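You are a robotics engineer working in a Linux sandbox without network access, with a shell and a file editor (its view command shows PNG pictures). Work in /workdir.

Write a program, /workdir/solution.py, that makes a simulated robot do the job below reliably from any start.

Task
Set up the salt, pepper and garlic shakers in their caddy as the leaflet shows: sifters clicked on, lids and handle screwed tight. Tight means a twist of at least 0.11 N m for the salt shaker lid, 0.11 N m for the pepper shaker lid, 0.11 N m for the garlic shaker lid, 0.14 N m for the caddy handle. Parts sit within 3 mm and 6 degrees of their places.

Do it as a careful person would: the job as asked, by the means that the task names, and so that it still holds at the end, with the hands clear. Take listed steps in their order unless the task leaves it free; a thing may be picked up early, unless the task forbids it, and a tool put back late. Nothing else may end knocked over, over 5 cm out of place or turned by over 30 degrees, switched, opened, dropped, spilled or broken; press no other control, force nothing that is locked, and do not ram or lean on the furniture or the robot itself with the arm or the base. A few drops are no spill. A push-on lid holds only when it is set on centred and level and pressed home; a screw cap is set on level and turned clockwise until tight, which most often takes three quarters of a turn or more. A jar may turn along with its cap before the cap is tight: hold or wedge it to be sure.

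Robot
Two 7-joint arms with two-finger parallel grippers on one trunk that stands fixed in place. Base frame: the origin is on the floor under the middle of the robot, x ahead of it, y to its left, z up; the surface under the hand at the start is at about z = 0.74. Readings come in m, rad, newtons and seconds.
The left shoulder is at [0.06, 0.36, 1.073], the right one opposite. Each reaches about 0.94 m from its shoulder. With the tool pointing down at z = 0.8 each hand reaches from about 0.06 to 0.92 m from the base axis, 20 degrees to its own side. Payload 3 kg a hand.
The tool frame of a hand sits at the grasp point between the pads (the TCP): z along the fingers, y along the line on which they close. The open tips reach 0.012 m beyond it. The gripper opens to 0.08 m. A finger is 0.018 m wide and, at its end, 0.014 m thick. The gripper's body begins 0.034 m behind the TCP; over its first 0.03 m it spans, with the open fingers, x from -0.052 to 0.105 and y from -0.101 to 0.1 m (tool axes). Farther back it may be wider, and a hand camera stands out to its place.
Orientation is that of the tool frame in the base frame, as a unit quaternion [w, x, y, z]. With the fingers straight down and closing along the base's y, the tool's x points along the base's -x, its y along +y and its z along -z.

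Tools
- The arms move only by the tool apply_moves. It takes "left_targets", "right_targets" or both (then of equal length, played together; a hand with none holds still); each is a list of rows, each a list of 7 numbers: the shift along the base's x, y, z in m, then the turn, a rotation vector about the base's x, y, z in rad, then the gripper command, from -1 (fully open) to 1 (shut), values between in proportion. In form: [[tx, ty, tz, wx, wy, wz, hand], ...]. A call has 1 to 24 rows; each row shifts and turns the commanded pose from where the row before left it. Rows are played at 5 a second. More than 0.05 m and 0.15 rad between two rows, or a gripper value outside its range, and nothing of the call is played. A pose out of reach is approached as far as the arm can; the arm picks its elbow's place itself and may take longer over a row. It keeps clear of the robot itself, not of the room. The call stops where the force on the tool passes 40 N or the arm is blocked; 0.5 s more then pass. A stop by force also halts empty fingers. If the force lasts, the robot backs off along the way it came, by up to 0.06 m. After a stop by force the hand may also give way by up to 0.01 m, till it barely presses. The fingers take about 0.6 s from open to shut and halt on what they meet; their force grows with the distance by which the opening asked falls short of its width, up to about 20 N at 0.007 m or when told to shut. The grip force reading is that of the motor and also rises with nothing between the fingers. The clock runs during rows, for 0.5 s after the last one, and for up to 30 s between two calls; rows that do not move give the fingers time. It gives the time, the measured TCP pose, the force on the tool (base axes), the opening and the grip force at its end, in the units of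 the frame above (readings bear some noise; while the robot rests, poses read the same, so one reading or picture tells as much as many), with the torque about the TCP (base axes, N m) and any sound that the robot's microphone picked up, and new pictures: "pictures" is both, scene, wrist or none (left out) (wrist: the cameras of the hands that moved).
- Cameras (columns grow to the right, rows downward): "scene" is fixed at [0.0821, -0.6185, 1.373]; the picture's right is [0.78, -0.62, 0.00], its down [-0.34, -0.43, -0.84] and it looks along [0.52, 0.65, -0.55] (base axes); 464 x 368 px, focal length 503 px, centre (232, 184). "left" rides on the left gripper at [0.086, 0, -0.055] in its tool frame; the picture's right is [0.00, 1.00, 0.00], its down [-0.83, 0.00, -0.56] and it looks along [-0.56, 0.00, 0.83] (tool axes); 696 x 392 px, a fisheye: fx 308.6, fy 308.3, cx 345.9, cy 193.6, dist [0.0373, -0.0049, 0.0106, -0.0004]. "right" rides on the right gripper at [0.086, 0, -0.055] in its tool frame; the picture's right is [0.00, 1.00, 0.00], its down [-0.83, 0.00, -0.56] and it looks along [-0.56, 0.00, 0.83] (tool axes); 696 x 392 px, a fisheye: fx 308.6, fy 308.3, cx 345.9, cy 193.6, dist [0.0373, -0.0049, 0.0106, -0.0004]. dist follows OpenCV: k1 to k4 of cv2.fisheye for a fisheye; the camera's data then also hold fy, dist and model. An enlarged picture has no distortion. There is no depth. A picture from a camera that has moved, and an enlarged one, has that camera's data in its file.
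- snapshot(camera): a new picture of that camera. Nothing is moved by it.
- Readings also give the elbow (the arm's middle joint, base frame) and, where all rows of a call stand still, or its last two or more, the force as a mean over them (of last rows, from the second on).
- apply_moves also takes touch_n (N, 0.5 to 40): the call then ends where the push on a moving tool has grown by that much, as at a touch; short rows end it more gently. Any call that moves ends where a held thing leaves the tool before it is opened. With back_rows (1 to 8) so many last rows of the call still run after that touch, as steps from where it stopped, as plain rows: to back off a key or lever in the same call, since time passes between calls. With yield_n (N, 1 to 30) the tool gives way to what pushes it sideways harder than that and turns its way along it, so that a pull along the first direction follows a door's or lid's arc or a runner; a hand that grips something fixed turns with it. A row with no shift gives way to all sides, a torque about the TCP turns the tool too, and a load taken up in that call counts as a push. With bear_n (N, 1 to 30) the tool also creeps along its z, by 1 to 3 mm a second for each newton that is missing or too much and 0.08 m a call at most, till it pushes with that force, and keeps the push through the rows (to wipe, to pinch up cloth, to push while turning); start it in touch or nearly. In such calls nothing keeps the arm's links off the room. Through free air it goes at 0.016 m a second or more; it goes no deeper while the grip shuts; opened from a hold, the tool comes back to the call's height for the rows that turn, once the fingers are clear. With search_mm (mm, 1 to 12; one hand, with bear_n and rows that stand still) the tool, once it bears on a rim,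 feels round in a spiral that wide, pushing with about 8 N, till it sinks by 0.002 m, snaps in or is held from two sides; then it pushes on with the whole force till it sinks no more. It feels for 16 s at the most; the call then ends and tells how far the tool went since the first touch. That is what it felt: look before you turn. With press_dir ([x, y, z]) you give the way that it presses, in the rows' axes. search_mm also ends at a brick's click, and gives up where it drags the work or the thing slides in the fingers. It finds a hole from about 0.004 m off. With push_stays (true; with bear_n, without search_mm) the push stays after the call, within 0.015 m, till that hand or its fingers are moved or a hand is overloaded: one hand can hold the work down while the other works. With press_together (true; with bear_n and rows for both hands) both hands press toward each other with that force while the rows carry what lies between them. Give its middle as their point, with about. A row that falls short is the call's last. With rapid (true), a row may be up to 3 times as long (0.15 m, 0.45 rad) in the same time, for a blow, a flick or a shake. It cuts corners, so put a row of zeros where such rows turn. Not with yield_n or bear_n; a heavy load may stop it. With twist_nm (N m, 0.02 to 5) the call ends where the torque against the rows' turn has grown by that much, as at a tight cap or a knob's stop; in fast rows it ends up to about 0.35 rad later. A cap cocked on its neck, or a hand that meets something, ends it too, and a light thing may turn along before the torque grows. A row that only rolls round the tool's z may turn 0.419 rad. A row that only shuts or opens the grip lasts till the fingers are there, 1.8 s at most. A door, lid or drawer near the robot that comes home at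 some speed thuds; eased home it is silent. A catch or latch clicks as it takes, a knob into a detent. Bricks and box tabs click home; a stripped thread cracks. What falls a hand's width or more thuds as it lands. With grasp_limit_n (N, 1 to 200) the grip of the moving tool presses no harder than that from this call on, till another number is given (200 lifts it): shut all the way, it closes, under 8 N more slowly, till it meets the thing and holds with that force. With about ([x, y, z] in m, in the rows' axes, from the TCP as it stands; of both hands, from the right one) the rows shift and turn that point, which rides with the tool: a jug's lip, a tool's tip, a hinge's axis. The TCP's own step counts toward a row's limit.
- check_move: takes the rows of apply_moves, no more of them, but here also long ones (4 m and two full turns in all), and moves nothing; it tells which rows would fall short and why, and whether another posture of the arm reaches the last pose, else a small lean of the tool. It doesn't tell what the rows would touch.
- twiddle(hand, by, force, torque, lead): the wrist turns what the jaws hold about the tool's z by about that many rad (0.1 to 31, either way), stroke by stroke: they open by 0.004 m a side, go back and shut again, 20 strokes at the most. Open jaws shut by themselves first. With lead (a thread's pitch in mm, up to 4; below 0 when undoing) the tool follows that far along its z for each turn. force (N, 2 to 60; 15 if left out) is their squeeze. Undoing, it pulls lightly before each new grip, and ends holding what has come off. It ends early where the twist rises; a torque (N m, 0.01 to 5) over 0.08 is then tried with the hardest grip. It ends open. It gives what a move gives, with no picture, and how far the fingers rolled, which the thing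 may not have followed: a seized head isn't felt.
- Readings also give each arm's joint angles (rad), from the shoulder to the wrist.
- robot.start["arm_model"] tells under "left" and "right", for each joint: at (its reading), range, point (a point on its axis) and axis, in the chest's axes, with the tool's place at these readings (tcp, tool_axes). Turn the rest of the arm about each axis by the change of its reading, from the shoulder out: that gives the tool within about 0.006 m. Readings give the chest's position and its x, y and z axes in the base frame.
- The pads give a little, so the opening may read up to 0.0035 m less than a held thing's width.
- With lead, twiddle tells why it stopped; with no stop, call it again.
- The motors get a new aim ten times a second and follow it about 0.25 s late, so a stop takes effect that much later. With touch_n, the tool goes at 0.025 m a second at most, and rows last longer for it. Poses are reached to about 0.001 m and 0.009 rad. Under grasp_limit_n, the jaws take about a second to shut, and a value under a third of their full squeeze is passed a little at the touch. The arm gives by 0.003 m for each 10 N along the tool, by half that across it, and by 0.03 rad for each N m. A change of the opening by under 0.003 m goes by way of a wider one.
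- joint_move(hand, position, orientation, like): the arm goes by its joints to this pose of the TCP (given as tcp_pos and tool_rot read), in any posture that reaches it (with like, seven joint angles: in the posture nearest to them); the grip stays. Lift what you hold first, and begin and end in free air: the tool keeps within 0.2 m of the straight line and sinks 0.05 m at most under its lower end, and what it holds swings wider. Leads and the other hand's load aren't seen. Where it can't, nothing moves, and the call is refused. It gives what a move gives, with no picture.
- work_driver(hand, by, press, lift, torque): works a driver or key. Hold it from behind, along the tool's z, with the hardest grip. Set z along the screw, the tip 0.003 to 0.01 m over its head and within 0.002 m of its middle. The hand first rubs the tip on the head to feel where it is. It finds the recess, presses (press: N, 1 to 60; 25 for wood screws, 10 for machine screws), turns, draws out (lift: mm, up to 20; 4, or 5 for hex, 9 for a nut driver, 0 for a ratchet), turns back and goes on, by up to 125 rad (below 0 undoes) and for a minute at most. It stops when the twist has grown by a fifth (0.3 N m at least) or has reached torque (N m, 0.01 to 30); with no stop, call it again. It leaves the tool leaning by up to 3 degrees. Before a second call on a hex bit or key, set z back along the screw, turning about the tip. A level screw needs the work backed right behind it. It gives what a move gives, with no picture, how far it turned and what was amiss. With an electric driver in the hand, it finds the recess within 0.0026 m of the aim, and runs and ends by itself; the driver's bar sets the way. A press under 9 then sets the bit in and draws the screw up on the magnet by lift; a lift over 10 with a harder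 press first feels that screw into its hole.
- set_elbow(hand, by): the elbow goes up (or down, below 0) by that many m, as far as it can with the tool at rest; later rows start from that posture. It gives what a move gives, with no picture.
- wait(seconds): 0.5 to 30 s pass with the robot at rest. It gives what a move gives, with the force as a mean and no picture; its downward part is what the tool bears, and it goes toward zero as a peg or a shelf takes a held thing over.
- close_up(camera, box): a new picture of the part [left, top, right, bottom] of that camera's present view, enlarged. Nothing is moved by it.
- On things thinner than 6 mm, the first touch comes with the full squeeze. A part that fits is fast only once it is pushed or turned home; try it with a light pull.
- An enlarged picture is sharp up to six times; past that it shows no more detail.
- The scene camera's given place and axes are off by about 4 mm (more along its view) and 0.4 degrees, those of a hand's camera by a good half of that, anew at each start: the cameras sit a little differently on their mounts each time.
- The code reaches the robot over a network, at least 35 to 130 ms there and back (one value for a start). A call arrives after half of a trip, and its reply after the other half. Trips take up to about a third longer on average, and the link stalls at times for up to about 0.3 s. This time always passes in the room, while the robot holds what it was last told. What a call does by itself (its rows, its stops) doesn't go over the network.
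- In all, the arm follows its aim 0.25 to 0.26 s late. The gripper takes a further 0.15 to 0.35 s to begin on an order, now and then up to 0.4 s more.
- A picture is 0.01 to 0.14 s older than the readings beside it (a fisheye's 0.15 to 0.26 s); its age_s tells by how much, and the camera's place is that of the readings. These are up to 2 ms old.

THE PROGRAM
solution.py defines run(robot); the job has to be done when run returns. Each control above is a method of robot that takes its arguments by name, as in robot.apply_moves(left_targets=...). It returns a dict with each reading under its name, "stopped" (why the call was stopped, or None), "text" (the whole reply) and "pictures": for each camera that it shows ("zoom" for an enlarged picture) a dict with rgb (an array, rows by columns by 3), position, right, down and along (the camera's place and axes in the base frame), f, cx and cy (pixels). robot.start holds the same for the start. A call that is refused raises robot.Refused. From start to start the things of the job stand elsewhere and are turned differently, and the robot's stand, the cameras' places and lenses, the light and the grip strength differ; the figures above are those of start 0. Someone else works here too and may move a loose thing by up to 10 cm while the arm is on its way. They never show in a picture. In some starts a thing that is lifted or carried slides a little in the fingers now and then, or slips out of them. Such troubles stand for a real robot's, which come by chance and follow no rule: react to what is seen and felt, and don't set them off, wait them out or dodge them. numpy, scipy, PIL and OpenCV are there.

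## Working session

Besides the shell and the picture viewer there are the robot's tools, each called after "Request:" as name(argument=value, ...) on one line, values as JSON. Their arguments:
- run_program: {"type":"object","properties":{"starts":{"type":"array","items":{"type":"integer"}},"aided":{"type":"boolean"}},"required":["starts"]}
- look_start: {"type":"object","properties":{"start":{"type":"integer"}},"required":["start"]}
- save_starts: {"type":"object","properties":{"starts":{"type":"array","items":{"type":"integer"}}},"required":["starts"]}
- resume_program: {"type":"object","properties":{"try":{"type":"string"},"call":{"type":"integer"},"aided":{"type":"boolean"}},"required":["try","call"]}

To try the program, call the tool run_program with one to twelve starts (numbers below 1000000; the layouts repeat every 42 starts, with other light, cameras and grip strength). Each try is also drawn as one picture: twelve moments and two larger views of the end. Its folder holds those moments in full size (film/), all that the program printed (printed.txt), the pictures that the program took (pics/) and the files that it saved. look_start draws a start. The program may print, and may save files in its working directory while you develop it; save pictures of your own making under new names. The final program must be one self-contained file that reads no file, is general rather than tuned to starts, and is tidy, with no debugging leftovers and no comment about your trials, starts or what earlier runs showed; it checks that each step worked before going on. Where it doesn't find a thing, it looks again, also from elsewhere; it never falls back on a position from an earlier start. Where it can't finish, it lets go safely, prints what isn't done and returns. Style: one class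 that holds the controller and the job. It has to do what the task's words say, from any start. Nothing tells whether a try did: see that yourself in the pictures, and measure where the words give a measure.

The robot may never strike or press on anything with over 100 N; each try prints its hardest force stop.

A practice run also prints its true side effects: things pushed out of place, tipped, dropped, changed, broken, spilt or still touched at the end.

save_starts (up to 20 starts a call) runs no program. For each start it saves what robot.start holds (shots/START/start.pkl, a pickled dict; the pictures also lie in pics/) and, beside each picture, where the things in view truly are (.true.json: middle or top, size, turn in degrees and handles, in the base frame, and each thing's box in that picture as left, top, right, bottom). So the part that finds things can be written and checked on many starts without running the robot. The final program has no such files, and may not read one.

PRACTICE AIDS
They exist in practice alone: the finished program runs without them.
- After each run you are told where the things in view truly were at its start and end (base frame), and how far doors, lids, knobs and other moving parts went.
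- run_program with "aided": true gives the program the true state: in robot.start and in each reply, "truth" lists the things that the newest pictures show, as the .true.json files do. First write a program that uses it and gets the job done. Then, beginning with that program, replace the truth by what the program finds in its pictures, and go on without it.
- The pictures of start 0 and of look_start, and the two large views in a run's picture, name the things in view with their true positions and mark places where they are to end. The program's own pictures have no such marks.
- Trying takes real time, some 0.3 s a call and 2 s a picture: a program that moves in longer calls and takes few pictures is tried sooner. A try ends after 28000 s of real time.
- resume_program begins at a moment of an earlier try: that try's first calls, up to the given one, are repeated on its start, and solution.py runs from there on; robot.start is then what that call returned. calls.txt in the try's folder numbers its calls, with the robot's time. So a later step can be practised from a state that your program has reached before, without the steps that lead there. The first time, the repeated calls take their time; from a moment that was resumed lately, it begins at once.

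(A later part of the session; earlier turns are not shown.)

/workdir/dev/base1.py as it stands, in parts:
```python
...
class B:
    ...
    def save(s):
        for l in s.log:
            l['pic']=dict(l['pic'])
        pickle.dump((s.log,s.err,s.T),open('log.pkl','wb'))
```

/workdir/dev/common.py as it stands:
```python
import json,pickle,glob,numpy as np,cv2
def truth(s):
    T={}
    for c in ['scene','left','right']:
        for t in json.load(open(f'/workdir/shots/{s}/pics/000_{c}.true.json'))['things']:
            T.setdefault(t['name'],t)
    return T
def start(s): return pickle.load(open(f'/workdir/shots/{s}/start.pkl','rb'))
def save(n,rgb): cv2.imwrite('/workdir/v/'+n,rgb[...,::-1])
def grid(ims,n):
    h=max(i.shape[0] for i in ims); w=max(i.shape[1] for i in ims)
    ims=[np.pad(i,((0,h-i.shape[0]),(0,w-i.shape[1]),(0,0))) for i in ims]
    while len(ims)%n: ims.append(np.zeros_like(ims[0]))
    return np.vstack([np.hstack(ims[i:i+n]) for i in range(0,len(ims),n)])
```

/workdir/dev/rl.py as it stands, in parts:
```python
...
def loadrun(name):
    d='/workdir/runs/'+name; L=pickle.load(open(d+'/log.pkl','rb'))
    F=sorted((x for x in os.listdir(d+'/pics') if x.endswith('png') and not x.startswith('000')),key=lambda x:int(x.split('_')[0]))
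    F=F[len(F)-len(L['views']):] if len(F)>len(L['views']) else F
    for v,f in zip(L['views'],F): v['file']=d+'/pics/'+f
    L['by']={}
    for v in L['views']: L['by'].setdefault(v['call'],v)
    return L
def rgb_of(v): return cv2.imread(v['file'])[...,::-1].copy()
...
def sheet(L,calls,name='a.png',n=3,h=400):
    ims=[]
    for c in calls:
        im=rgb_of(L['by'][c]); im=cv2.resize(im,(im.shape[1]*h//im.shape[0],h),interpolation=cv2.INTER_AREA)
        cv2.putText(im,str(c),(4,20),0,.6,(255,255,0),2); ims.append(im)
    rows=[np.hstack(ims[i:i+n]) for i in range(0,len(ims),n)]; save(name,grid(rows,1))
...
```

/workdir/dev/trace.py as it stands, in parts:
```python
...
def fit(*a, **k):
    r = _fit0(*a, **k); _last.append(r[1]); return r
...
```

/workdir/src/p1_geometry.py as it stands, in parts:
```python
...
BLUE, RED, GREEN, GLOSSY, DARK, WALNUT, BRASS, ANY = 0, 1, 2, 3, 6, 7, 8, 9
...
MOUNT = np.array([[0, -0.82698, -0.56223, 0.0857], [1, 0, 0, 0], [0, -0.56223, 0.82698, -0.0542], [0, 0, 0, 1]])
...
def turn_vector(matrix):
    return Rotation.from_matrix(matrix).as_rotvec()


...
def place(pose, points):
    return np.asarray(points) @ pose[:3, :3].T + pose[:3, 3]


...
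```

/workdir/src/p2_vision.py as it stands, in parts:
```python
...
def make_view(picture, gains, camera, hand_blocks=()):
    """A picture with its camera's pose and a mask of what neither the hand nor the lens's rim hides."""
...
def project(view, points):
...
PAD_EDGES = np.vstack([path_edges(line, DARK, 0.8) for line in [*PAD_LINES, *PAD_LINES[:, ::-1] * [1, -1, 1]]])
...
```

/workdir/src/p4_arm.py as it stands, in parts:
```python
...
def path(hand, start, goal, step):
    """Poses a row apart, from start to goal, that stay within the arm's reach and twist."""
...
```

```bash
cd /workdir && awk '/======== garlic sifter/{f=1} f' runs/015_start58/log.txt | grep -v "apply_m.*w0.0[0-9]* $" | cut -c1-190 | head -64; sed -n 2,14p runs/015_start67/log.txt | cut -c1-150
```

```text
#132 [198] advance ======== garlic sifter
  #132 plan garlic sifter c4.9 right seat_goals h14.5 lam-0 lean0 tw-1.11 st0.696  2.1s
#132 [198] approach garlic sifter
  #136 inspect at(809.2 -148.7 754.5) t0.0 ERR(-0.8 0.3 0.5) tt0 ty-94.0 s0.79 
  #136 plan garlic sifter c3.9 right seat_goals h14.5 lam-0 lean0 tw-1.11 st0.698  1.7s
  #138 inspect at(809.1 -148.8 754.5) t0.0 ERR(-0.9 0.2 0.5) tt0 ty-94.0 s0.88 
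  #140 reach_for off(-0.2 -0.4 0.0)  
  #141 set_grip 0.0342  
  #145 measure_held True at(665.9 115.8 900.0) t1.1 ERR(-0.1 -0.2 -1.0) tt0 ty-16.0 tcp-in-part(1.1 0.7 15.5) axis[-0.0247 -0.0018 -0.9997] s0.71 
  #146 refit False garlic shaker at(665.3 116.9 801.0) t0.2 ERR(-1.7 8.9 4.0) tt0 ty75.0 s0.08 
  #148 refit False garlic shaker at(665.3 116.9 801.0) t0.2 ERR(-1.7 8.9 4.0) tt0 ty75.0 s0.27 
!! #148 [226] measure: the garlic shaker is not where it was best 0.27
  #151 find caddy  at(643.1 59.8 762.0) t0.0 ERR(4.1 18.8 0.0) tt0 ty75.0; garlic shaker  at(667.1 108.7 797.0) t0.0 ERR(0.1 0.7 0.0) tt0 ty75.0 s0.80 
  #152 measure_held True at(419.9 42.7 901.2) t0.3 ERR(-0.1 0.7 -0.8) tt1 ty-30.0 tcp-in-part(1.2 0.7 15.7) axis[-0.0201 -0.0017 -0.9998] s0.72 
   #155 [236] apply_m right p[0.4187, 0.0403, 0.755] F[-1.1, -0.3, -0.1] M[0.01, 0.01, -0.03] w0.0341 stopped in row 2 (right hand): touch
  #155 lower True off(-0.6 1.6 -0.7)  
  #156 set_grip 0.056  
#157 [239] advance ======== garlic shaker
  #157 plan garlic shaker c3.2 left seat_goals h65.0 lam-0 lean0 tw-0.65 st0.571  
#157 [239] approach garlic shaker
  #160 find garlic shaker  at(665.2 116.0 803.1) t2.7 ERR(-1.8 8.0 6.1) tt0 ty75.0 s0.65 
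  #161 inspect at(665.2 116.3 802.0) t0.7 ERR(-1.8 8.3 5.0) tt0 ty75.0 s0.67 
  #161 plan garlic shaker c1.2 left seat_goals h65.0 lam-0 lean1 tw-0.67 st0.565  
  #163 inspect at(665.2 116.4 801.4) t0.5 ERR(-1.8 8.4 4.4) tt0 ty75.0 s0.78 
  #165 reach_for off(-0.7 -0.4 -0.2)  
  #166 set_grip 0.0459  
  #170 measure_held True at(666.7 127.8 942.8) t1.7 ERR(-2.3 8.8 4.8) tt1 ty74.0 tcp-in-part(-4.6 0.7 65.3) axis[ 0.0129 -0.0254 -0.9996] s0.80 
  #171 refit True caddy at(640.9 61.8 766.7) t0.0 ERR(1.9 20.8 4.7) tt0 ty75.0 s0.52 
   #174 [264] apply_m left p[0.6729, 0.1263, 0.8503] F[-0.7, 0.9, 0.0] M[-0.02, -0.03, -0.01] w0.0459 stopped in row 2 (left hand): touch
  #174 lower False off(0.3 -0.7 29.3)  
  #177 measure_held True at(667.2 127.4 941.6) t0.5 ERR(-2.8 8.4 4.6) tt1 ty75.0 tcp-in-part(-4.6 0.7 65.3) axis[ 0.0127 -0.0256 -0.9996] s0.79 
  #178 refit True caddy at(640.5 62.0 767.2) t0.0 ERR(1.5 21.0 5.2) tt0 ty75.0 s0.53 
   #181 [270] apply_m left p[0.673, 0.127, 0.8501] F[-0.4, 1.2, -0.2] M[-0.02, -0.02, 0.02] w0.0459 stopped in row 2 (left hand): touch
  #181 lower False off(0.7 -0.2 28.6)  
  #184 measure_held True at(667.6 128.9 941.6) t0.1 ERR(-2.4 8.9 4.6) tt0 ty75.0 tcp-in-part(-4.6 0.7 65.3) axis[ 0.0129 -0.0262 -0.9996] s0.79 
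  #185 refit True caddy at(641.0 61.9 767.2) t0.0 ERR(2.0 20.9 5.2) tt0 ty75.0 s0.52 
   #188 [276] apply_m left p[0.6718, 0.1271, 0.85] F[0.4, 0.4, -0.2] M[0.02, -0.02, -0.03] w0.0459 stopped in row 2 (left hand): touch
  #188 lower False off(-0.9 -0.1 28.5)  
  #191 measure_held True at(666.2 128.6 940.6) t0.5 ERR(-2.8 8.6 4.6) tt1 ty75.0 tcp-in-part(-4.6 0.7 65.3) axis[ 0.0129 -0.0262 -0.9996] s0.79 
  #192 refit True caddy at(640.7 61.7 767.3) t0.0 ERR(1.7 20.7 5.3) tt0 ty75.0 s0.53 
   #195 [283] apply_m left p[0.6733, 0.1261, 0.8499] F[0.3, -0.6, -0.3] M[0.0, -0.03, 0.0] w0.0459 stopped in row 2 (left hand): touch
  #195 lower False off(0.8 -0.8 28.3)  
  #198 measure_held True at(667.9 128.0 942.6) t0.4 ERR(-2.1 8.0 4.6) tt1 ty75.0 tcp-in-part(-4.6 0.7 65.3) axis[ 0.0124 -0.0258 -0.9996] s0.79 
  #199 refit True caddy at(641.2 61.6 767.0) t0.0 ERR(2.2 20.6 5.0) tt0 ty75.0 s0.53 
   #202 [289] apply_m left p[0.6738, 0.1263, 0.8501] F[-0.7, -0.5, -0.6] M[0.03, -0.03, 0.02] w0.0459 stopped in row 2 (left hand): touch
  #202 lower False off(0.9 -0.6 28.8)  
  #205 measure_held True at(669.5 128.7 939.7) t0.3 ERR(-2.5 8.7 4.7) tt0 ty75.0 tcp-in-part(-4.6 0.7 65.3) axis[ 0.0125 -0.0249 -0.9996] s0.79 
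  #206 refit True caddy at(641.2 62.0 767.4) t0.0 ERR(2.2 21.0 5.4) tt0 ty75.0 s0.51 
   #209 [295] apply_m left p[0.673, 0.1276, 0.8521] F[0.7, 0.0, 0.1] M[-0.03, -0.05, 0.0] w0.0458 stopped in row 2 (left hand): touch
  #209 lower False off(0.1 0.3 30.4)  
  #212 measure_held True at(666.5 131.1 939.4) t1.4 ERR(-1.5 9.1 4.4) tt2 ty75.0 tcp-in-part(-4.5 0.5 67.7) axis[-0.0103 -0.0156 -0.9998] s0.79 
  #213 refit True caddy at(641.3 62.3 767.2) t0.0 ERR(2.3 21.3 5.2) tt0 ty75.0 s0.51 
   #216 [301] apply_m left p[0.674, 0.1277, 0.8523] F[0.2, -0.9, 0.5] M[-0.03, 0.0, 0.01] w0.0458 stopped in row 2 (left hand): touch
  #216 lower False off(0.9 -0.0 28.4)  
  #219 measure_held True at(671.1 129.9 940.3) t0.2 ERR(-1.9 8.9 4.3) tt0 ty75.0 tcp-in-part(-4.6 0.4 67.7) axis[-0.0103 -0.0164 -0.9998] s0.80 
  #220 refit True caddy at(641.4 62.3 767.3) t0.0 ERR(2.4 21.3 5.3) tt0 ty75.0 s0.49 
   #223 [308] apply_m left p[0.6741, 0.1281, 0.8524] F[0.6, -0.3, -0.9] M[0.0, -0.04, 0.02] w0.0458 stopped in row 2 (left hand): touch
  #223 lower False off(0.8 0.3 28.4)  
!! #224 [309] put: the garlic shaker does not go into its place best 0.82
  #227 find caddy handle  at(622.6 -189.5 801.4) t2.0 ERR(4.6 2.5 0.4) tt0 ty130.0 s0.75 
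  #228 measure_held True at(418.8 -79.9 939.9) t1.3 ERR(-0.2 9.1 4.9) tt2 ty60.0 tcp-in-part(-4.6 0.1 70.3) axis[-0.0411 -0.0146 -0.999 ] s0.80 
   #231 [319] apply_m left p[0.4244, -0.0823, 0.8149] F[-0.3, 0.4, 0.1] M[-0.03, -0.02, -0.01] w0.0457 stopped in row 2 (left hand): touch
  #231 lower False off(0.5 0.1 4.6)  
  #234 measure_held True at(419.9 -80.6 940.1) t0.3 ERR(-0.1 9.4 5.1) tt1 ty60.0 tcp-in-part(-4.6 0.2 70.2) axis[-0.0393 -0.0126 -0.9991] s0.80 
      caddy  at(630.3 24.5 762.0) t0.0 ERR(0.3 -0.5 0.0) tt0 ty-90.0
      salt shaker  at(661.3 287.4 796.4) t1.3 ERR(0.3 -0.6 1.4) tt0 ty10.0
      pepper shaker  at(488.7 90.4 786.9) t0.6 ERR(-0.3 0.4 0.9) tt0 ty2.0
      garlic shaker  at(575.3 187.5 796.2) t0.9 ERR(-0.7 0.5 1.2) tt0 ty160.0
      salt sifter  at(832.8 -231.5 746.8) t7.3 ERR(-1.2 0.5 1.8) tt0 ty-109.0
      pepper sifter  at(508.3 -111.7 745.5) t0.0 ERR(0.3 -0.7 0.5) tt0 ty-164.0
      garlic sifter  at(711.2 -191.7 754.5) t0.0 ERR(0.2 0.3 0.5) tt0 ty-49.0
      salt shaker lid  at(601.9 -314.4 759.2) t15.0 ERR(0.9 -0.4 1.2) tt15 ty165.0
      pepper shaker lid  at(794.7 16.0 754.8) t2.1 ERR(-0.3 -0.0 1.8) tt0 ty-67.0
      garlic shaker lid  at(596.6 -208.9 762.5) t0.0 ERR(0.6 0.1 0.5) tt0 ty149.0
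      caddy handle LOST none s0.91 23.9s
#9 [11] advance ======== salt shaker
  #9 plan salt shaker c2.1 left seat_goals h65.0 lam-0 lean1 tw1.11 st0.516  
```

```bash
cd /workdir/dev && cat > t33.py <<'E'
from rl import *
L=loadrun(sys.argv[1]); C=sorted(L['by'])
sheet(L,[min(C,key=lambda c:abs(c-int(a))) for a in sys.argv[2:]],n=4 if len(sys.argv)>8 else 3)
E
python t33.py 015_start58 144 145 146 148 152 154 160 162
```

```text
(no output)
```

View /workdir/v/a.png

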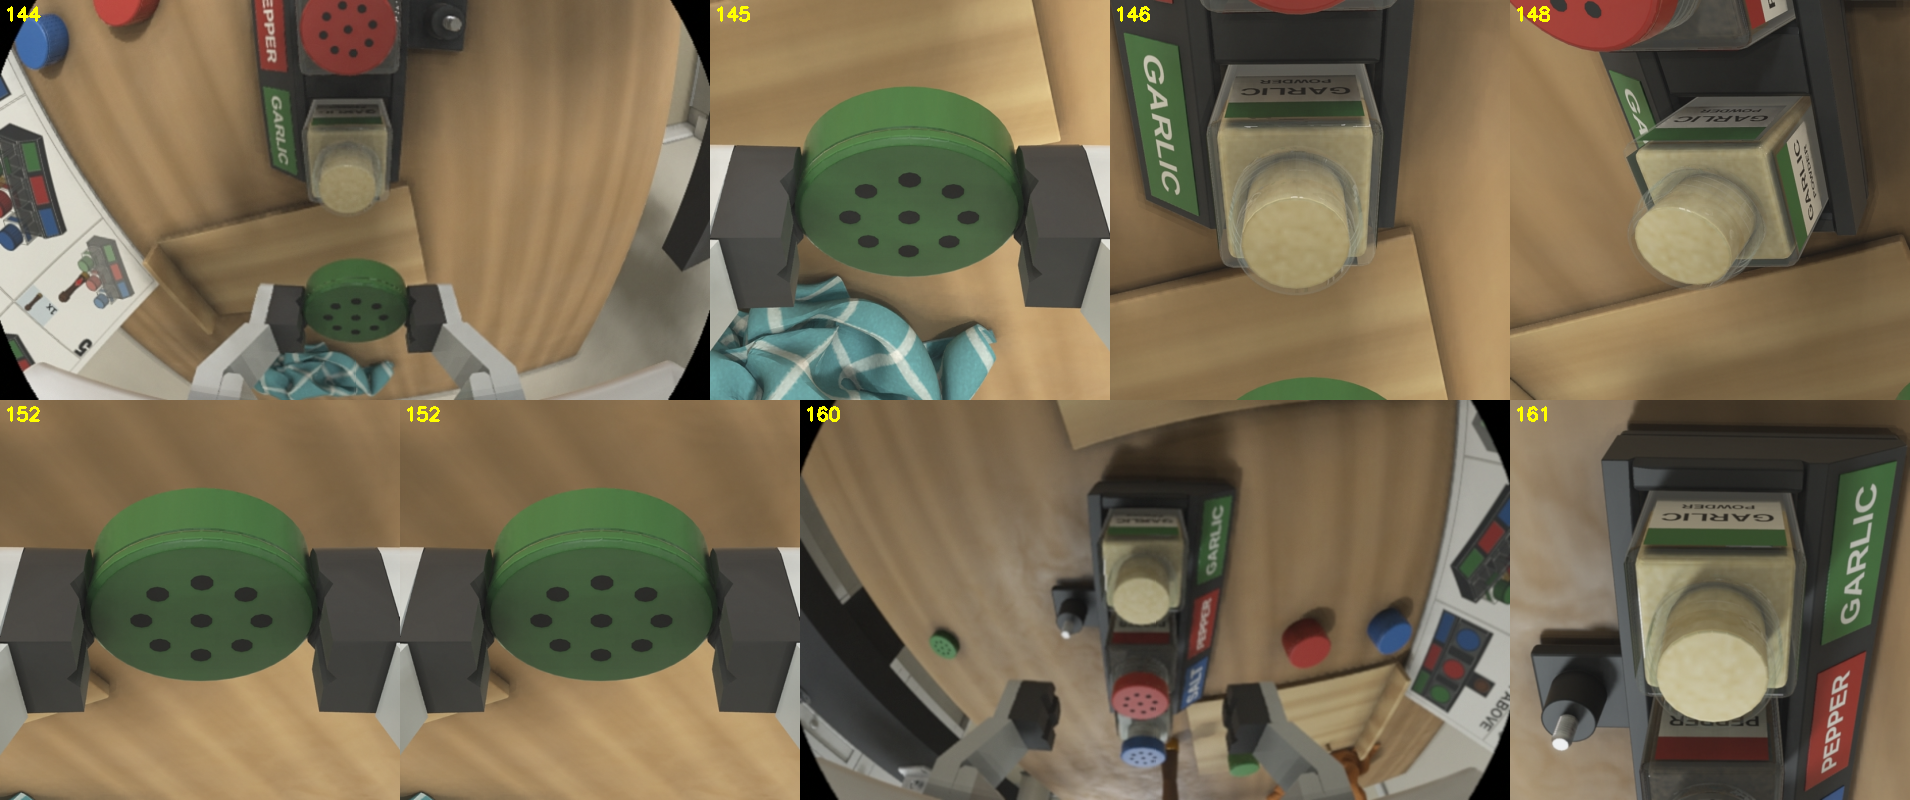

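```bash
cd /workdir && sed -n 2,40p runs/015_start58/log.txt | grep ERR | cut -c1-150; cd dev; cat > t40.py <<'E'
from rl import *
ims=[]
for d in sorted(glob.glob('/workdir/runs/01[35]_*')):
    L=loadrun(os.path.basename(d))
    for h,(g,m) in L['cameras'].items():
        P=[dict(v['pic'],rgb=rgb_of(v)) for v in L['views'][:6] if v['hand']==h]; V=[make_view(p,g,MOUNT) for p in P]
        X,q=fit(V,'pads',DARK,np.eye(4),(5,4,3,2,1,.7,.5,.5),spread=[.002]*6)
        print(os.path.basename(d),h,((m-MOUNT)[:3,3]*1e3).round(1),np.degrees(turn_vector(MOUNT[:3,:3].T@m[:3,:3])).round(2),round(q,2), P[0]['f'], np.round((np.linalg.inv(L['views'][0 if h=='left' else 1]['tcp'])@np.r_[P[0]['position'],1])[:3]*1e3,1))
        if '58' in d:
            for v in V:
                im=np.clip(v.rgb*1.5,0,255).astype('u1')[230:392,220:480]; im=cv2.resize(im,None,fx=2.5,fy=2.5,interpolation=cv2.INTER_CUBIC)
                for u in project(v,place(X,PAD_EDGES[:,:3])): cv2.circle(im,tuple(int(x) for x in np.round((u-[220,230]+.5)*2.5)),1,(255,255,0),-1)
                ims.append(im)
save('a.png',grid([np.hstack(ims[:3]),np.hstack(ims[3:])],1))
E
python t40.py
```

```text
      caddy  at(637.1 39.5 762.0) t0.0 ERR(-1.9 -1.5 -0.0) tt0 ty75.0
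      salt shaker  at(752.4 265.1 795.0) t0.0 ERR(1.4 -5.9 0.0) tt0 ty-143.0
      pepper shaker  at(824.1 282.6 796.8) t2.1 ERR(0.1 -5.4 1.8) tt0 ty72.0
      garlic shaker  at(796.4 136.6 789.0) t18.4 ERR(0.4 -6.4 -1.0) tt15 ty119.0
      salt sifter  at(795.8 63.0 745.5) t0.0 ERR(-2.2 -1.0 0.5) tt0 ty75.0
      pepper sifter  at(859.4 31.3 745.5) t0.0 ERR(-2.6 -0.7 0.5) tt0 ty-96.0
      garlic sifter  at(807.2 -149.8 754.5) t0.0 ERR(-2.8 -0.8 0.5) tt0 ty-94.0
      salt shaker lid  at(884.8 -53.7 754.9) t2.5 ERR(-3.2 -2.7 1.9) tt0 ty23.0
      pepper shaker lid  at(783.7 -40.0 754.3) t5.8 ERR(-4.3 -3.0 1.3) tt0 ty-59.0
      garlic shaker lid  at(712.7 -248.9 762.5) t0.0 ERR(-1.3 0.1 0.5) tt0 ty158.0
      caddy handle  at(609.9 -195.3 808.2) t1.8 ERR(-8.1 -3.3 7.2) tt0 ty130.0 s0.91 26.4s
  #13 inspect at(747.1 263.6 799.2) t0.3 ERR(-3.9 -7.4 4.2) tt0 ty-143.0 s0.78 
  #15 inspect at(747.4 263.1 799.2) t0.2 ERR(-3.6 -7.9 4.2) tt0 ty-143.0 s0.84 
  #23 measure_held True at(624.2 -29.7 937.1) t2.4 ERR(-1.8 8.3 5.1) tt3 ty75.0 tcp-in-part(-4.5 -0.2 68.1) axis[-0.0367 -0.009  -0.9993] s0.77 
  #24 refit True caddy at(636.5 43.2 766.8) t0.0 ERR(-2.5 2.2 4.8) tt0 ty75.0 s0.61 
  #30 measure_held True at(626.9 -26.9 938.3) t0.1 ERR(-2.1 9.1 4.3) tt0 ty75.0 tcp-in-part(-4.5 -0.2 68.1) axis[-0.0363 -0.0096 -0.9993] s0.78 
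  #31 refit True caddy at(636.3 43.6 766.4) t0.0 ERR(-2.7 2.6 4.4) tt0 ty75.0 s0.60 
  #37 measure_held True at(626.3 -29.9 940.1) t0.1 ERR(-1.7 8.1 4.1) tt0 ty75.0 tcp-in-part(-4.5 -0.2 68.1) axis[-0.0326 -0.0091 -0.9994] s0.78 
  #38 refit True caddy at(637.4 46.1 766.6) t0.0 ERR(-1.6 5.1 4.6) tt0 ty75.0 s0.60 
  #44 measure_held True at(625.4 -28.0 941.9) t0.1 ERR(-2.6 9.0 4.9) tt1 ty74.0 tcp-in-part(-4.5 -0.2 68.1) axis[-0.0332 -0.0095 -0.9994] s0.78 
  #45 refit True caddy at(638.1 48.8 766.3) t0.0 ERR(-0.9 7.8 4.3) tt0 ty75.0 s0.88 
  #48 measure_held True at(628.9 -22.7 940.7) t0.1 ERR(-2.1 8.3 4.7) tt1 ty75.0 tcp-in-part(-4.5 -0.2 68.1) axis[-0.0331 -0.0104 -0.9994] s0.78 
013_start10 left [ 1.6 -0.3 -0.6] [-0.02 -0.04 -0.11] 0.91 308.6 [ 85.4  -1.2 -54. ]
013_start10 right [-1.6  0.8  0.9] [0.01 0.07 0.21] 0.93 308.6 [ 85.6  -0.5 -54.2]
013_start11 left [ 0.7 -0.4  1.9] [ 0.02 -0.09 -0.11] 0.88 308.6 [ 86.2  -0.  -54. ]
013_start11 right [-1.   0.5 -0.1] [0.01 0.06 0.15] 0.87 308.6 [ 85.7  -0.2 -54.3]
013_start34 left [ 0.4 -0.   2.4] [ 0.05 -0.09 -0.2 ] 0.91 308.6 [ 86.    1.5 -54.1]
013_start34 right [-4.6 -2.1  5.4] [0.01 0.02 0.13] 0.91 308.6 [ 85.8   0.3 -54. ]
013_start35 left [-3.5 -1.4  2.2] [ 0.04 -0.01  0.02] 0.94 308.6 [ 84.7   0.4 -54.5]
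013_start35 right [1.5 2.4 0.2] [0.01 0.05 0.12] 0.88 308.6 [ 85.4   0.3 -54.4]
015_start53 left [ 0.1 -1.9 -1.3] [ 0.01 -0.05 -0.03] 0.9 308.6 [ 85.    1.  -54.6]
015_start53 right [0.1 3.  3. ] [0.03 0.05 0.05] 0.9 308.6 [ 85.9   0.4 -54.2]
015_start58 left [ 4.8 -0.4 -1.8] [0.   0.08 0.14] 0.5 308.6 [ 85.5  -1.2 -54.3]
015_start58 right [ 0.9 -1.  -0. ] [ 0.   -0.01  0.  ] 0.91 308.6 [ 85.3  -0.4 -54. ]
015_start67 right [-0.8  1.8  1.7] [0.03 0.02 0.08] 0.87 308.6 [ 85.4   0.2 -54.4]
015_start67 left [-1.  -1.3  0.8] [ 0.02 -0.01 -0.04] 0.91 308.6 [ 84.7  -0.1 -54.5]
015_start76 right [ 1.2 -1.1 -1.4] [-0.    0.11  0.26] 0.93 308.6 [ 85.9   0.  -54.2]
015_start76 left [ 1.4 -1.8 -3.2] [ 0.   -0.03 -0.07] 0.95 308.6 [ 86.5   0.1 -54.3]
015_start77 left [-1.4  1.2  1.8] [ 0.01  0.   -0.03] 0.93 308.6 [ 84.7  -0.1 -54.5]
015_start77 right [-0.1  0.9 -0.3] [-0.   -0.04 -0.1 ] 0.86 308.6 [ 85.5   0.2 -54.3]
015_start83 left [ 4.1 -1.7  1.1] [ 0.02 -0.04 -0.09] 0.89 308.6 [ 86.1  -0.5 -54. ]
015_start83 right [-3.3  0.6  3.6] [-0.   -0.11 -0.26] 0.9 308.6 [ 85.7  -0.1 -54.2]
```

View /workdir/v/a.png

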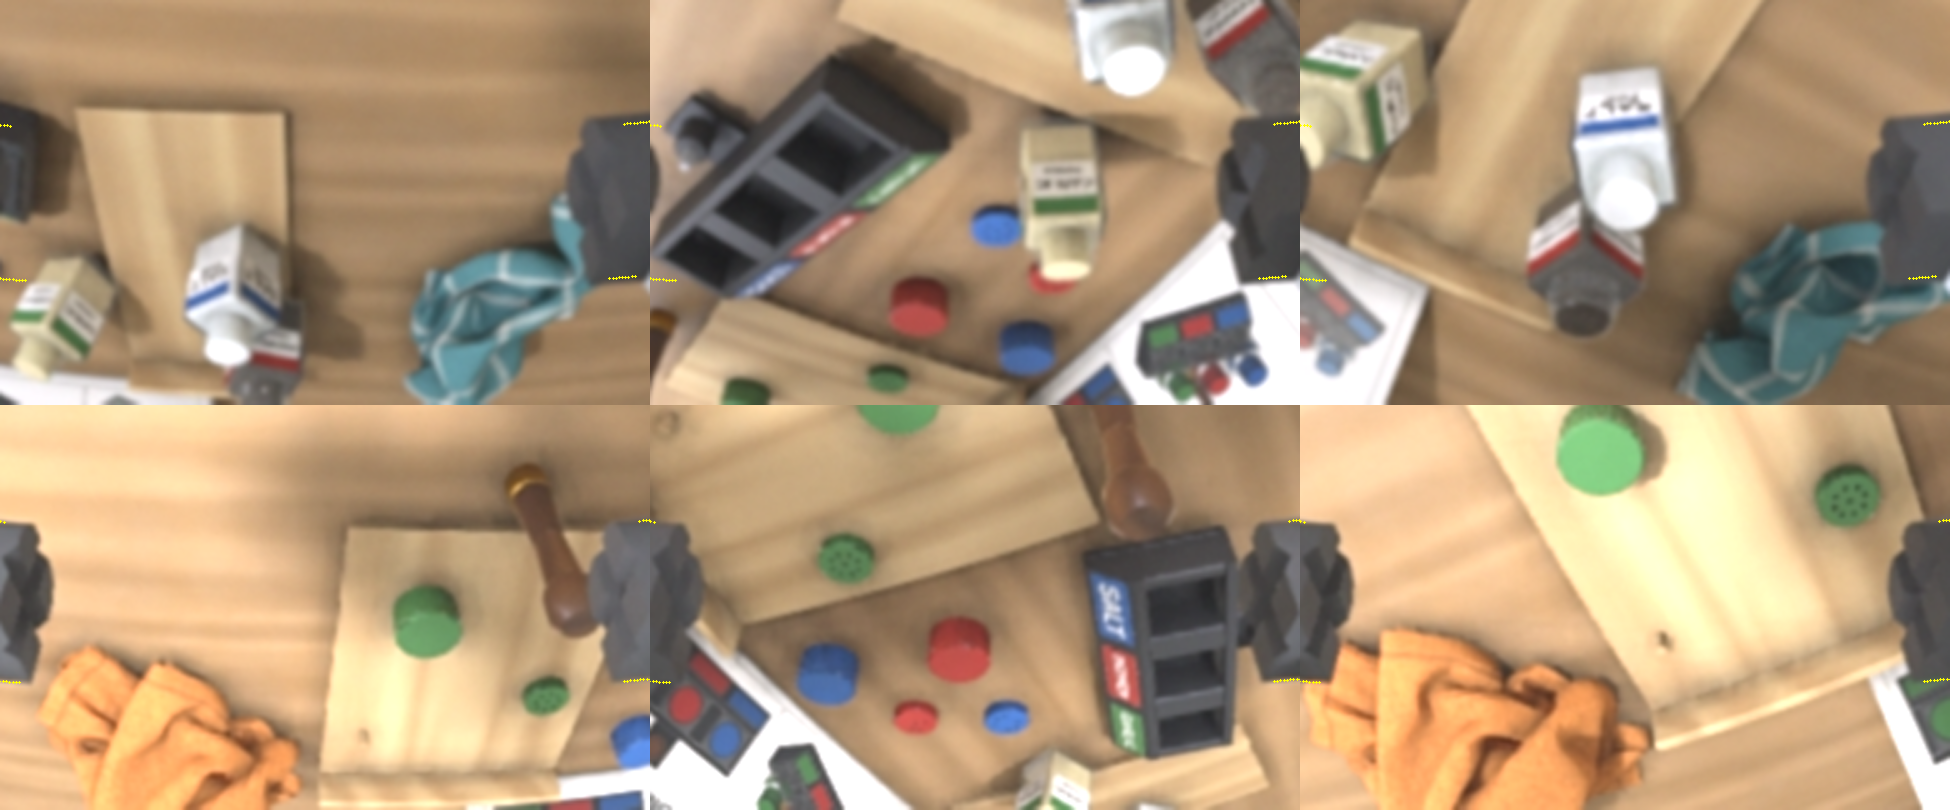

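```bash
cd /workdir && ls src dev && wc -l src/* && cat src/p1*
```

```text
dev:
base0.py
base1.py
c1.py
common.py
he0.npy
held.sh
lab.py
m1.py
m2.py
m3.py
m4.py
m5.py
meas.py
pad150.npy
pad432.npy
refine.py
rl.py
show1.py
sum.sh
t1.py
t10.py
t11.py
t12.py
t13.py
t14.py
t15.py
t16.py
t17.py
t18.py
t19.py
t2.py
t20.py
t21.py
t22.py
t23.py
t24.py
t3.py
t30.py
t31.py
t32.py
t33.py
t34.py
t35.py
t36.py
t37.py
t38.py
t39.py
t4.py
t40.py
t5.py
t6.py
t7.py
t8.py
t9.py
trace.py
x1.py

src:
p1_geometry.py
p2_vision.py
p3_survey.py
p4_arm.py
p5_job.py
  176 src/p1_geometry.py
  289 src/p2_vision.py
  267 src/p3_survey.py
  103 src/p4_arm.py
  756 src/p5_job.py
 1591 total
"""Sets up the salt, pepper and garlic shakers in their caddy, as the leaflet shows.

The hand cameras find every part by fitting the outline of its shape to the edges in
the pictures. Grasps are chosen on a height map of the table. Lengths are in metres,
except in the tables of shapes, and poses are 4 x 4 matrices in the base frame.
"""
from contextlib import suppress
from functools import cache
from itertools import product
from operator import itemgetter
from types import SimpleNamespace

import cv2
import numpy as np
from scipy.spatial import ConvexHull
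from scipy.spatial.transform import Rotation

MM = 0.001
TABLE = 0.74
BOARD = 0.009
UP = np.array([0.0, 0.0, 1.0])
SIDE = {'left': 1, 'right': -1}
SPICES = ('salt', 'pepper', 'garlic')

# What lies inside an edge: a spice's colour in print, that colour in glossy plastic (add GLOSSY),
# something dark, the handle's wood, its ferrule, or anything at all.
BLUE, RED, GREEN, GLOSSY, DARK, WALNUT, BRASS, ANY = 0, 1, 2, 3, 6, 7, 8, 9
WOOD = (0.19, -0.25)
COLOUR = dict(zip(SPICES, (BLUE, RED, GREEN)))

# Shapes, in mm. A part's frame has its origin in the middle of its base and z along its axis.
# Round parts are given as (height, radius) from the base up.
PROFILE = {
    'sifter': [(0, 17.3), (9.8, 17.45), (11, 16.3)],
    'lid': [(0, 21.65), (24.3, 21.55), (27, 18.8)],
    'handle': [(0, 13.25), (17.7, 13.35), (18, 12.45), (59.3, 8.75), (95, 10.9), (101, 14.85), (116, 14.85),
               (123, 9.9)],
}
HEIGHT = {'jar': 0.092, 'sifter': 0.011, 'lid': 0.027, 'handle': 0.123, 'caddy': 0.044, 'pads': 0}
LABEL = SimpleNamespace(plane=23.3, half=18.0, foot=32.3, band=54.4, top=65.35)
FILLING = SimpleNamespace(half=19.5, foot=4.2, radius=13.35, neck=76, top=89.6)
# The caddy's x runs from the salt's pocket to the garlic's, its y from the labels to the stud.
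POCKET = {spice: np.array([x, -9, 11]) * MM for spice, x in zip(SPICES, (-72, 0, 72))}
STUD = np.array([0, 50.9, 30.5]) * MM
TAG = SimpleNamespace(half=30.0, low=(-65.6, 21.2), high=(-45.2, 37.1))
RIM = SimpleNamespace(z=39.55, back=24.75, end=105.3, pocket=26.45)
STUD_PROFILE = [(0, 3), (13.2, 3)]
# The straight edges of an open finger's dark pad, in the tool frame.
PAD_LINES = np.array([[(9, 49.5, 10.19), (9, 41.5, 10.02)], [(9, 49.36, -4.5), (9, 49.24, 8.5)],
                      [(-8, 48.16, -5), (8, 48.17, -5)], [(-9, 40.5, -4.46), (-9, 47.5, -4.67)]])
# The hand camera's nominal pose in the tool frame.
MOUNT = np.array([[0, -0.82698, -0.56223, 0.0857], [1, 0, 0, 0], [0, -0.56223, 0.82698, -0.0542], [0, 0, 0, 1]])


# ---------------------------------------------------------------- geometry

def unit(v):
    return v / np.maximum(np.linalg.norm(v, axis=-1, keepdims=True), 1e-12)


def wrap(angle):
    return (angle + np.pi) % (2 * np.pi) - np.pi


def turn(vector):
    return cv2.Rodrigues(np.asarray(vector, float))[0]


def turn_vector(matrix):
    return Rotation.from_matrix(matrix).as_rotvec()


def swing(a, b):
    """The shortest turn, as a vector, from direction a to direction b."""
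    normal = np.cross(a, b)
    if np.linalg.norm(normal) < 1e-9:
        normal = np.cross(a, [0.6, 0.8, 0.1]) * 1e-9
    return unit(normal) * np.arctan2(np.linalg.norm(normal), a @ b)


def frame(rotation=np.eye(3), position=(0, 0, 0)):
    pose = np.eye(4)
    pose[:3, :3], pose[:3, 3] = rotation, position
    return pose


def moved(pose, shift):
    return frame(pose[:3, :3], pose[:3, 3] + shift)


def turned(pose, vector, about):
    rotation = turn(vector)
    return frame(rotation @ pose[:3, :3], about + rotation @ (pose[:3, 3] - about))


def place(pose, points):
    return np.asarray(points) @ pose[:3, :3].T + pose[:3, 3]


def local(pose, points):
    return (np.asarray(points) - pose[:3, 3]) @ pose[:3, :3]


def tilt(pose):
    return np.arccos(np.clip(pose[2, 2], -1, 1))


def middle(kind, pose):
    return place(pose, UP * HEIGHT[kind] / 2)


def ring(count):
    angles = np.arange(count) * 2 * np.pi / count
    return np.column_stack([np.cos(angles), np.sin(angles), np.zeros(count)])


def box(xs, ys, zs):
    return np.array(list(product(xs, ys, zs)), float) * MM


def drum(radius, low, high):
    return np.vstack([ring(12) * radius + UP * z for z in (low, high)]) * MM


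def blocks(kind):
    """A part as a few convex blocks, each given by its corners."""
    if kind == 'caddy':
        return [box((-106, 106), (-55, 25), (0, 40)), box((-106, 106), (-69, -55), (0, 30)),
                box((-19, 19), (25, 69), (0, 11)), drum(11, 0, 44) + STUD * [1, 1, 0]]
    if kind == 'jar':
        return [box((-23, 23), (-23, 23), (0, 71)), drum(16, 71, 92)]
    if kind == 'handle':
        return [drum(12, 0, 85), drum(15, 85, 123)]
    return [drum(PROFILE[kind][0][1], 0, HEIGHT[kind] / MM)]


def resting(kind, pose, level=TABLE):
    """The pose, raised or lowered until the part stands on the given level."""
    return moved(pose, UP * (level - place(pose, np.vstack(blocks(kind)))[:, 2].min()))


def gripper_blocks(opening):
    """The two pads, the two upper fingers, and the body with the camera, in the tool frame."""
    w = opening / 2 / MM
    pad = box((-9, 9), (w, w + 14.5), (-9, 12.5))
    finger = box((-11, 11), (w + 2, w + 17), (-38, -9))
    finger[::2, 1] += 10 * MM
    mirror = [1, -1, 1]
    return [pad, pad * mirror, finger, finger * mirror,
            box((-23, 23), (-103, 103), (-120, -34)), box((-54, -23), (-10, 10), (-86, -45)),
            box((73, 110), (-15, 15), (-88, -44)), box((23, 110), (-15, 15), (-100, -65)),
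            box((-47, 47), (-47, 47), (-200, -110))]


def solids(convex):
    """The planes that bound a list of convex blocks, and the row at which each block's begin."""
    far_below = box((0, 1), (0, 1), (-9001, -9000))
    planes = [np.unique(ConvexHull(block).equations.round(6), axis=0) for block in convex or [far_below]]
    return SimpleNamespace(planes=np.vstack(planes), starts=np.cumsum([0] + [len(p) for p in planes[:-1]]))


NOTHING = solids([])


def gaps(others, points):
    """How far each point lies outside each of the solids."""
    return np.maximum.reduceat(points @ others.planes[:, :3].T + others.planes[:, 3], others.starts, -1)


def hidden(others, eye, points):
    """Which points lie behind one of the solids, or within a millimetre of that."""
    near, far = (p @ others.planes[:, :3].T + others.planes[:, 3] - MM for p in (eye, points))
    crossing = near / (near - far + 1e-12)
    enter = np.maximum.reduceat(np.where(near > 0, np.where(far > 0, 1, crossing), 0), others.starts, -1)
    leave = np.minimum.reduceat(np.where((near <= 0) & (far > 0), crossing, 1), others.starts, -1)
    return (enter < leave).any(-1)
```

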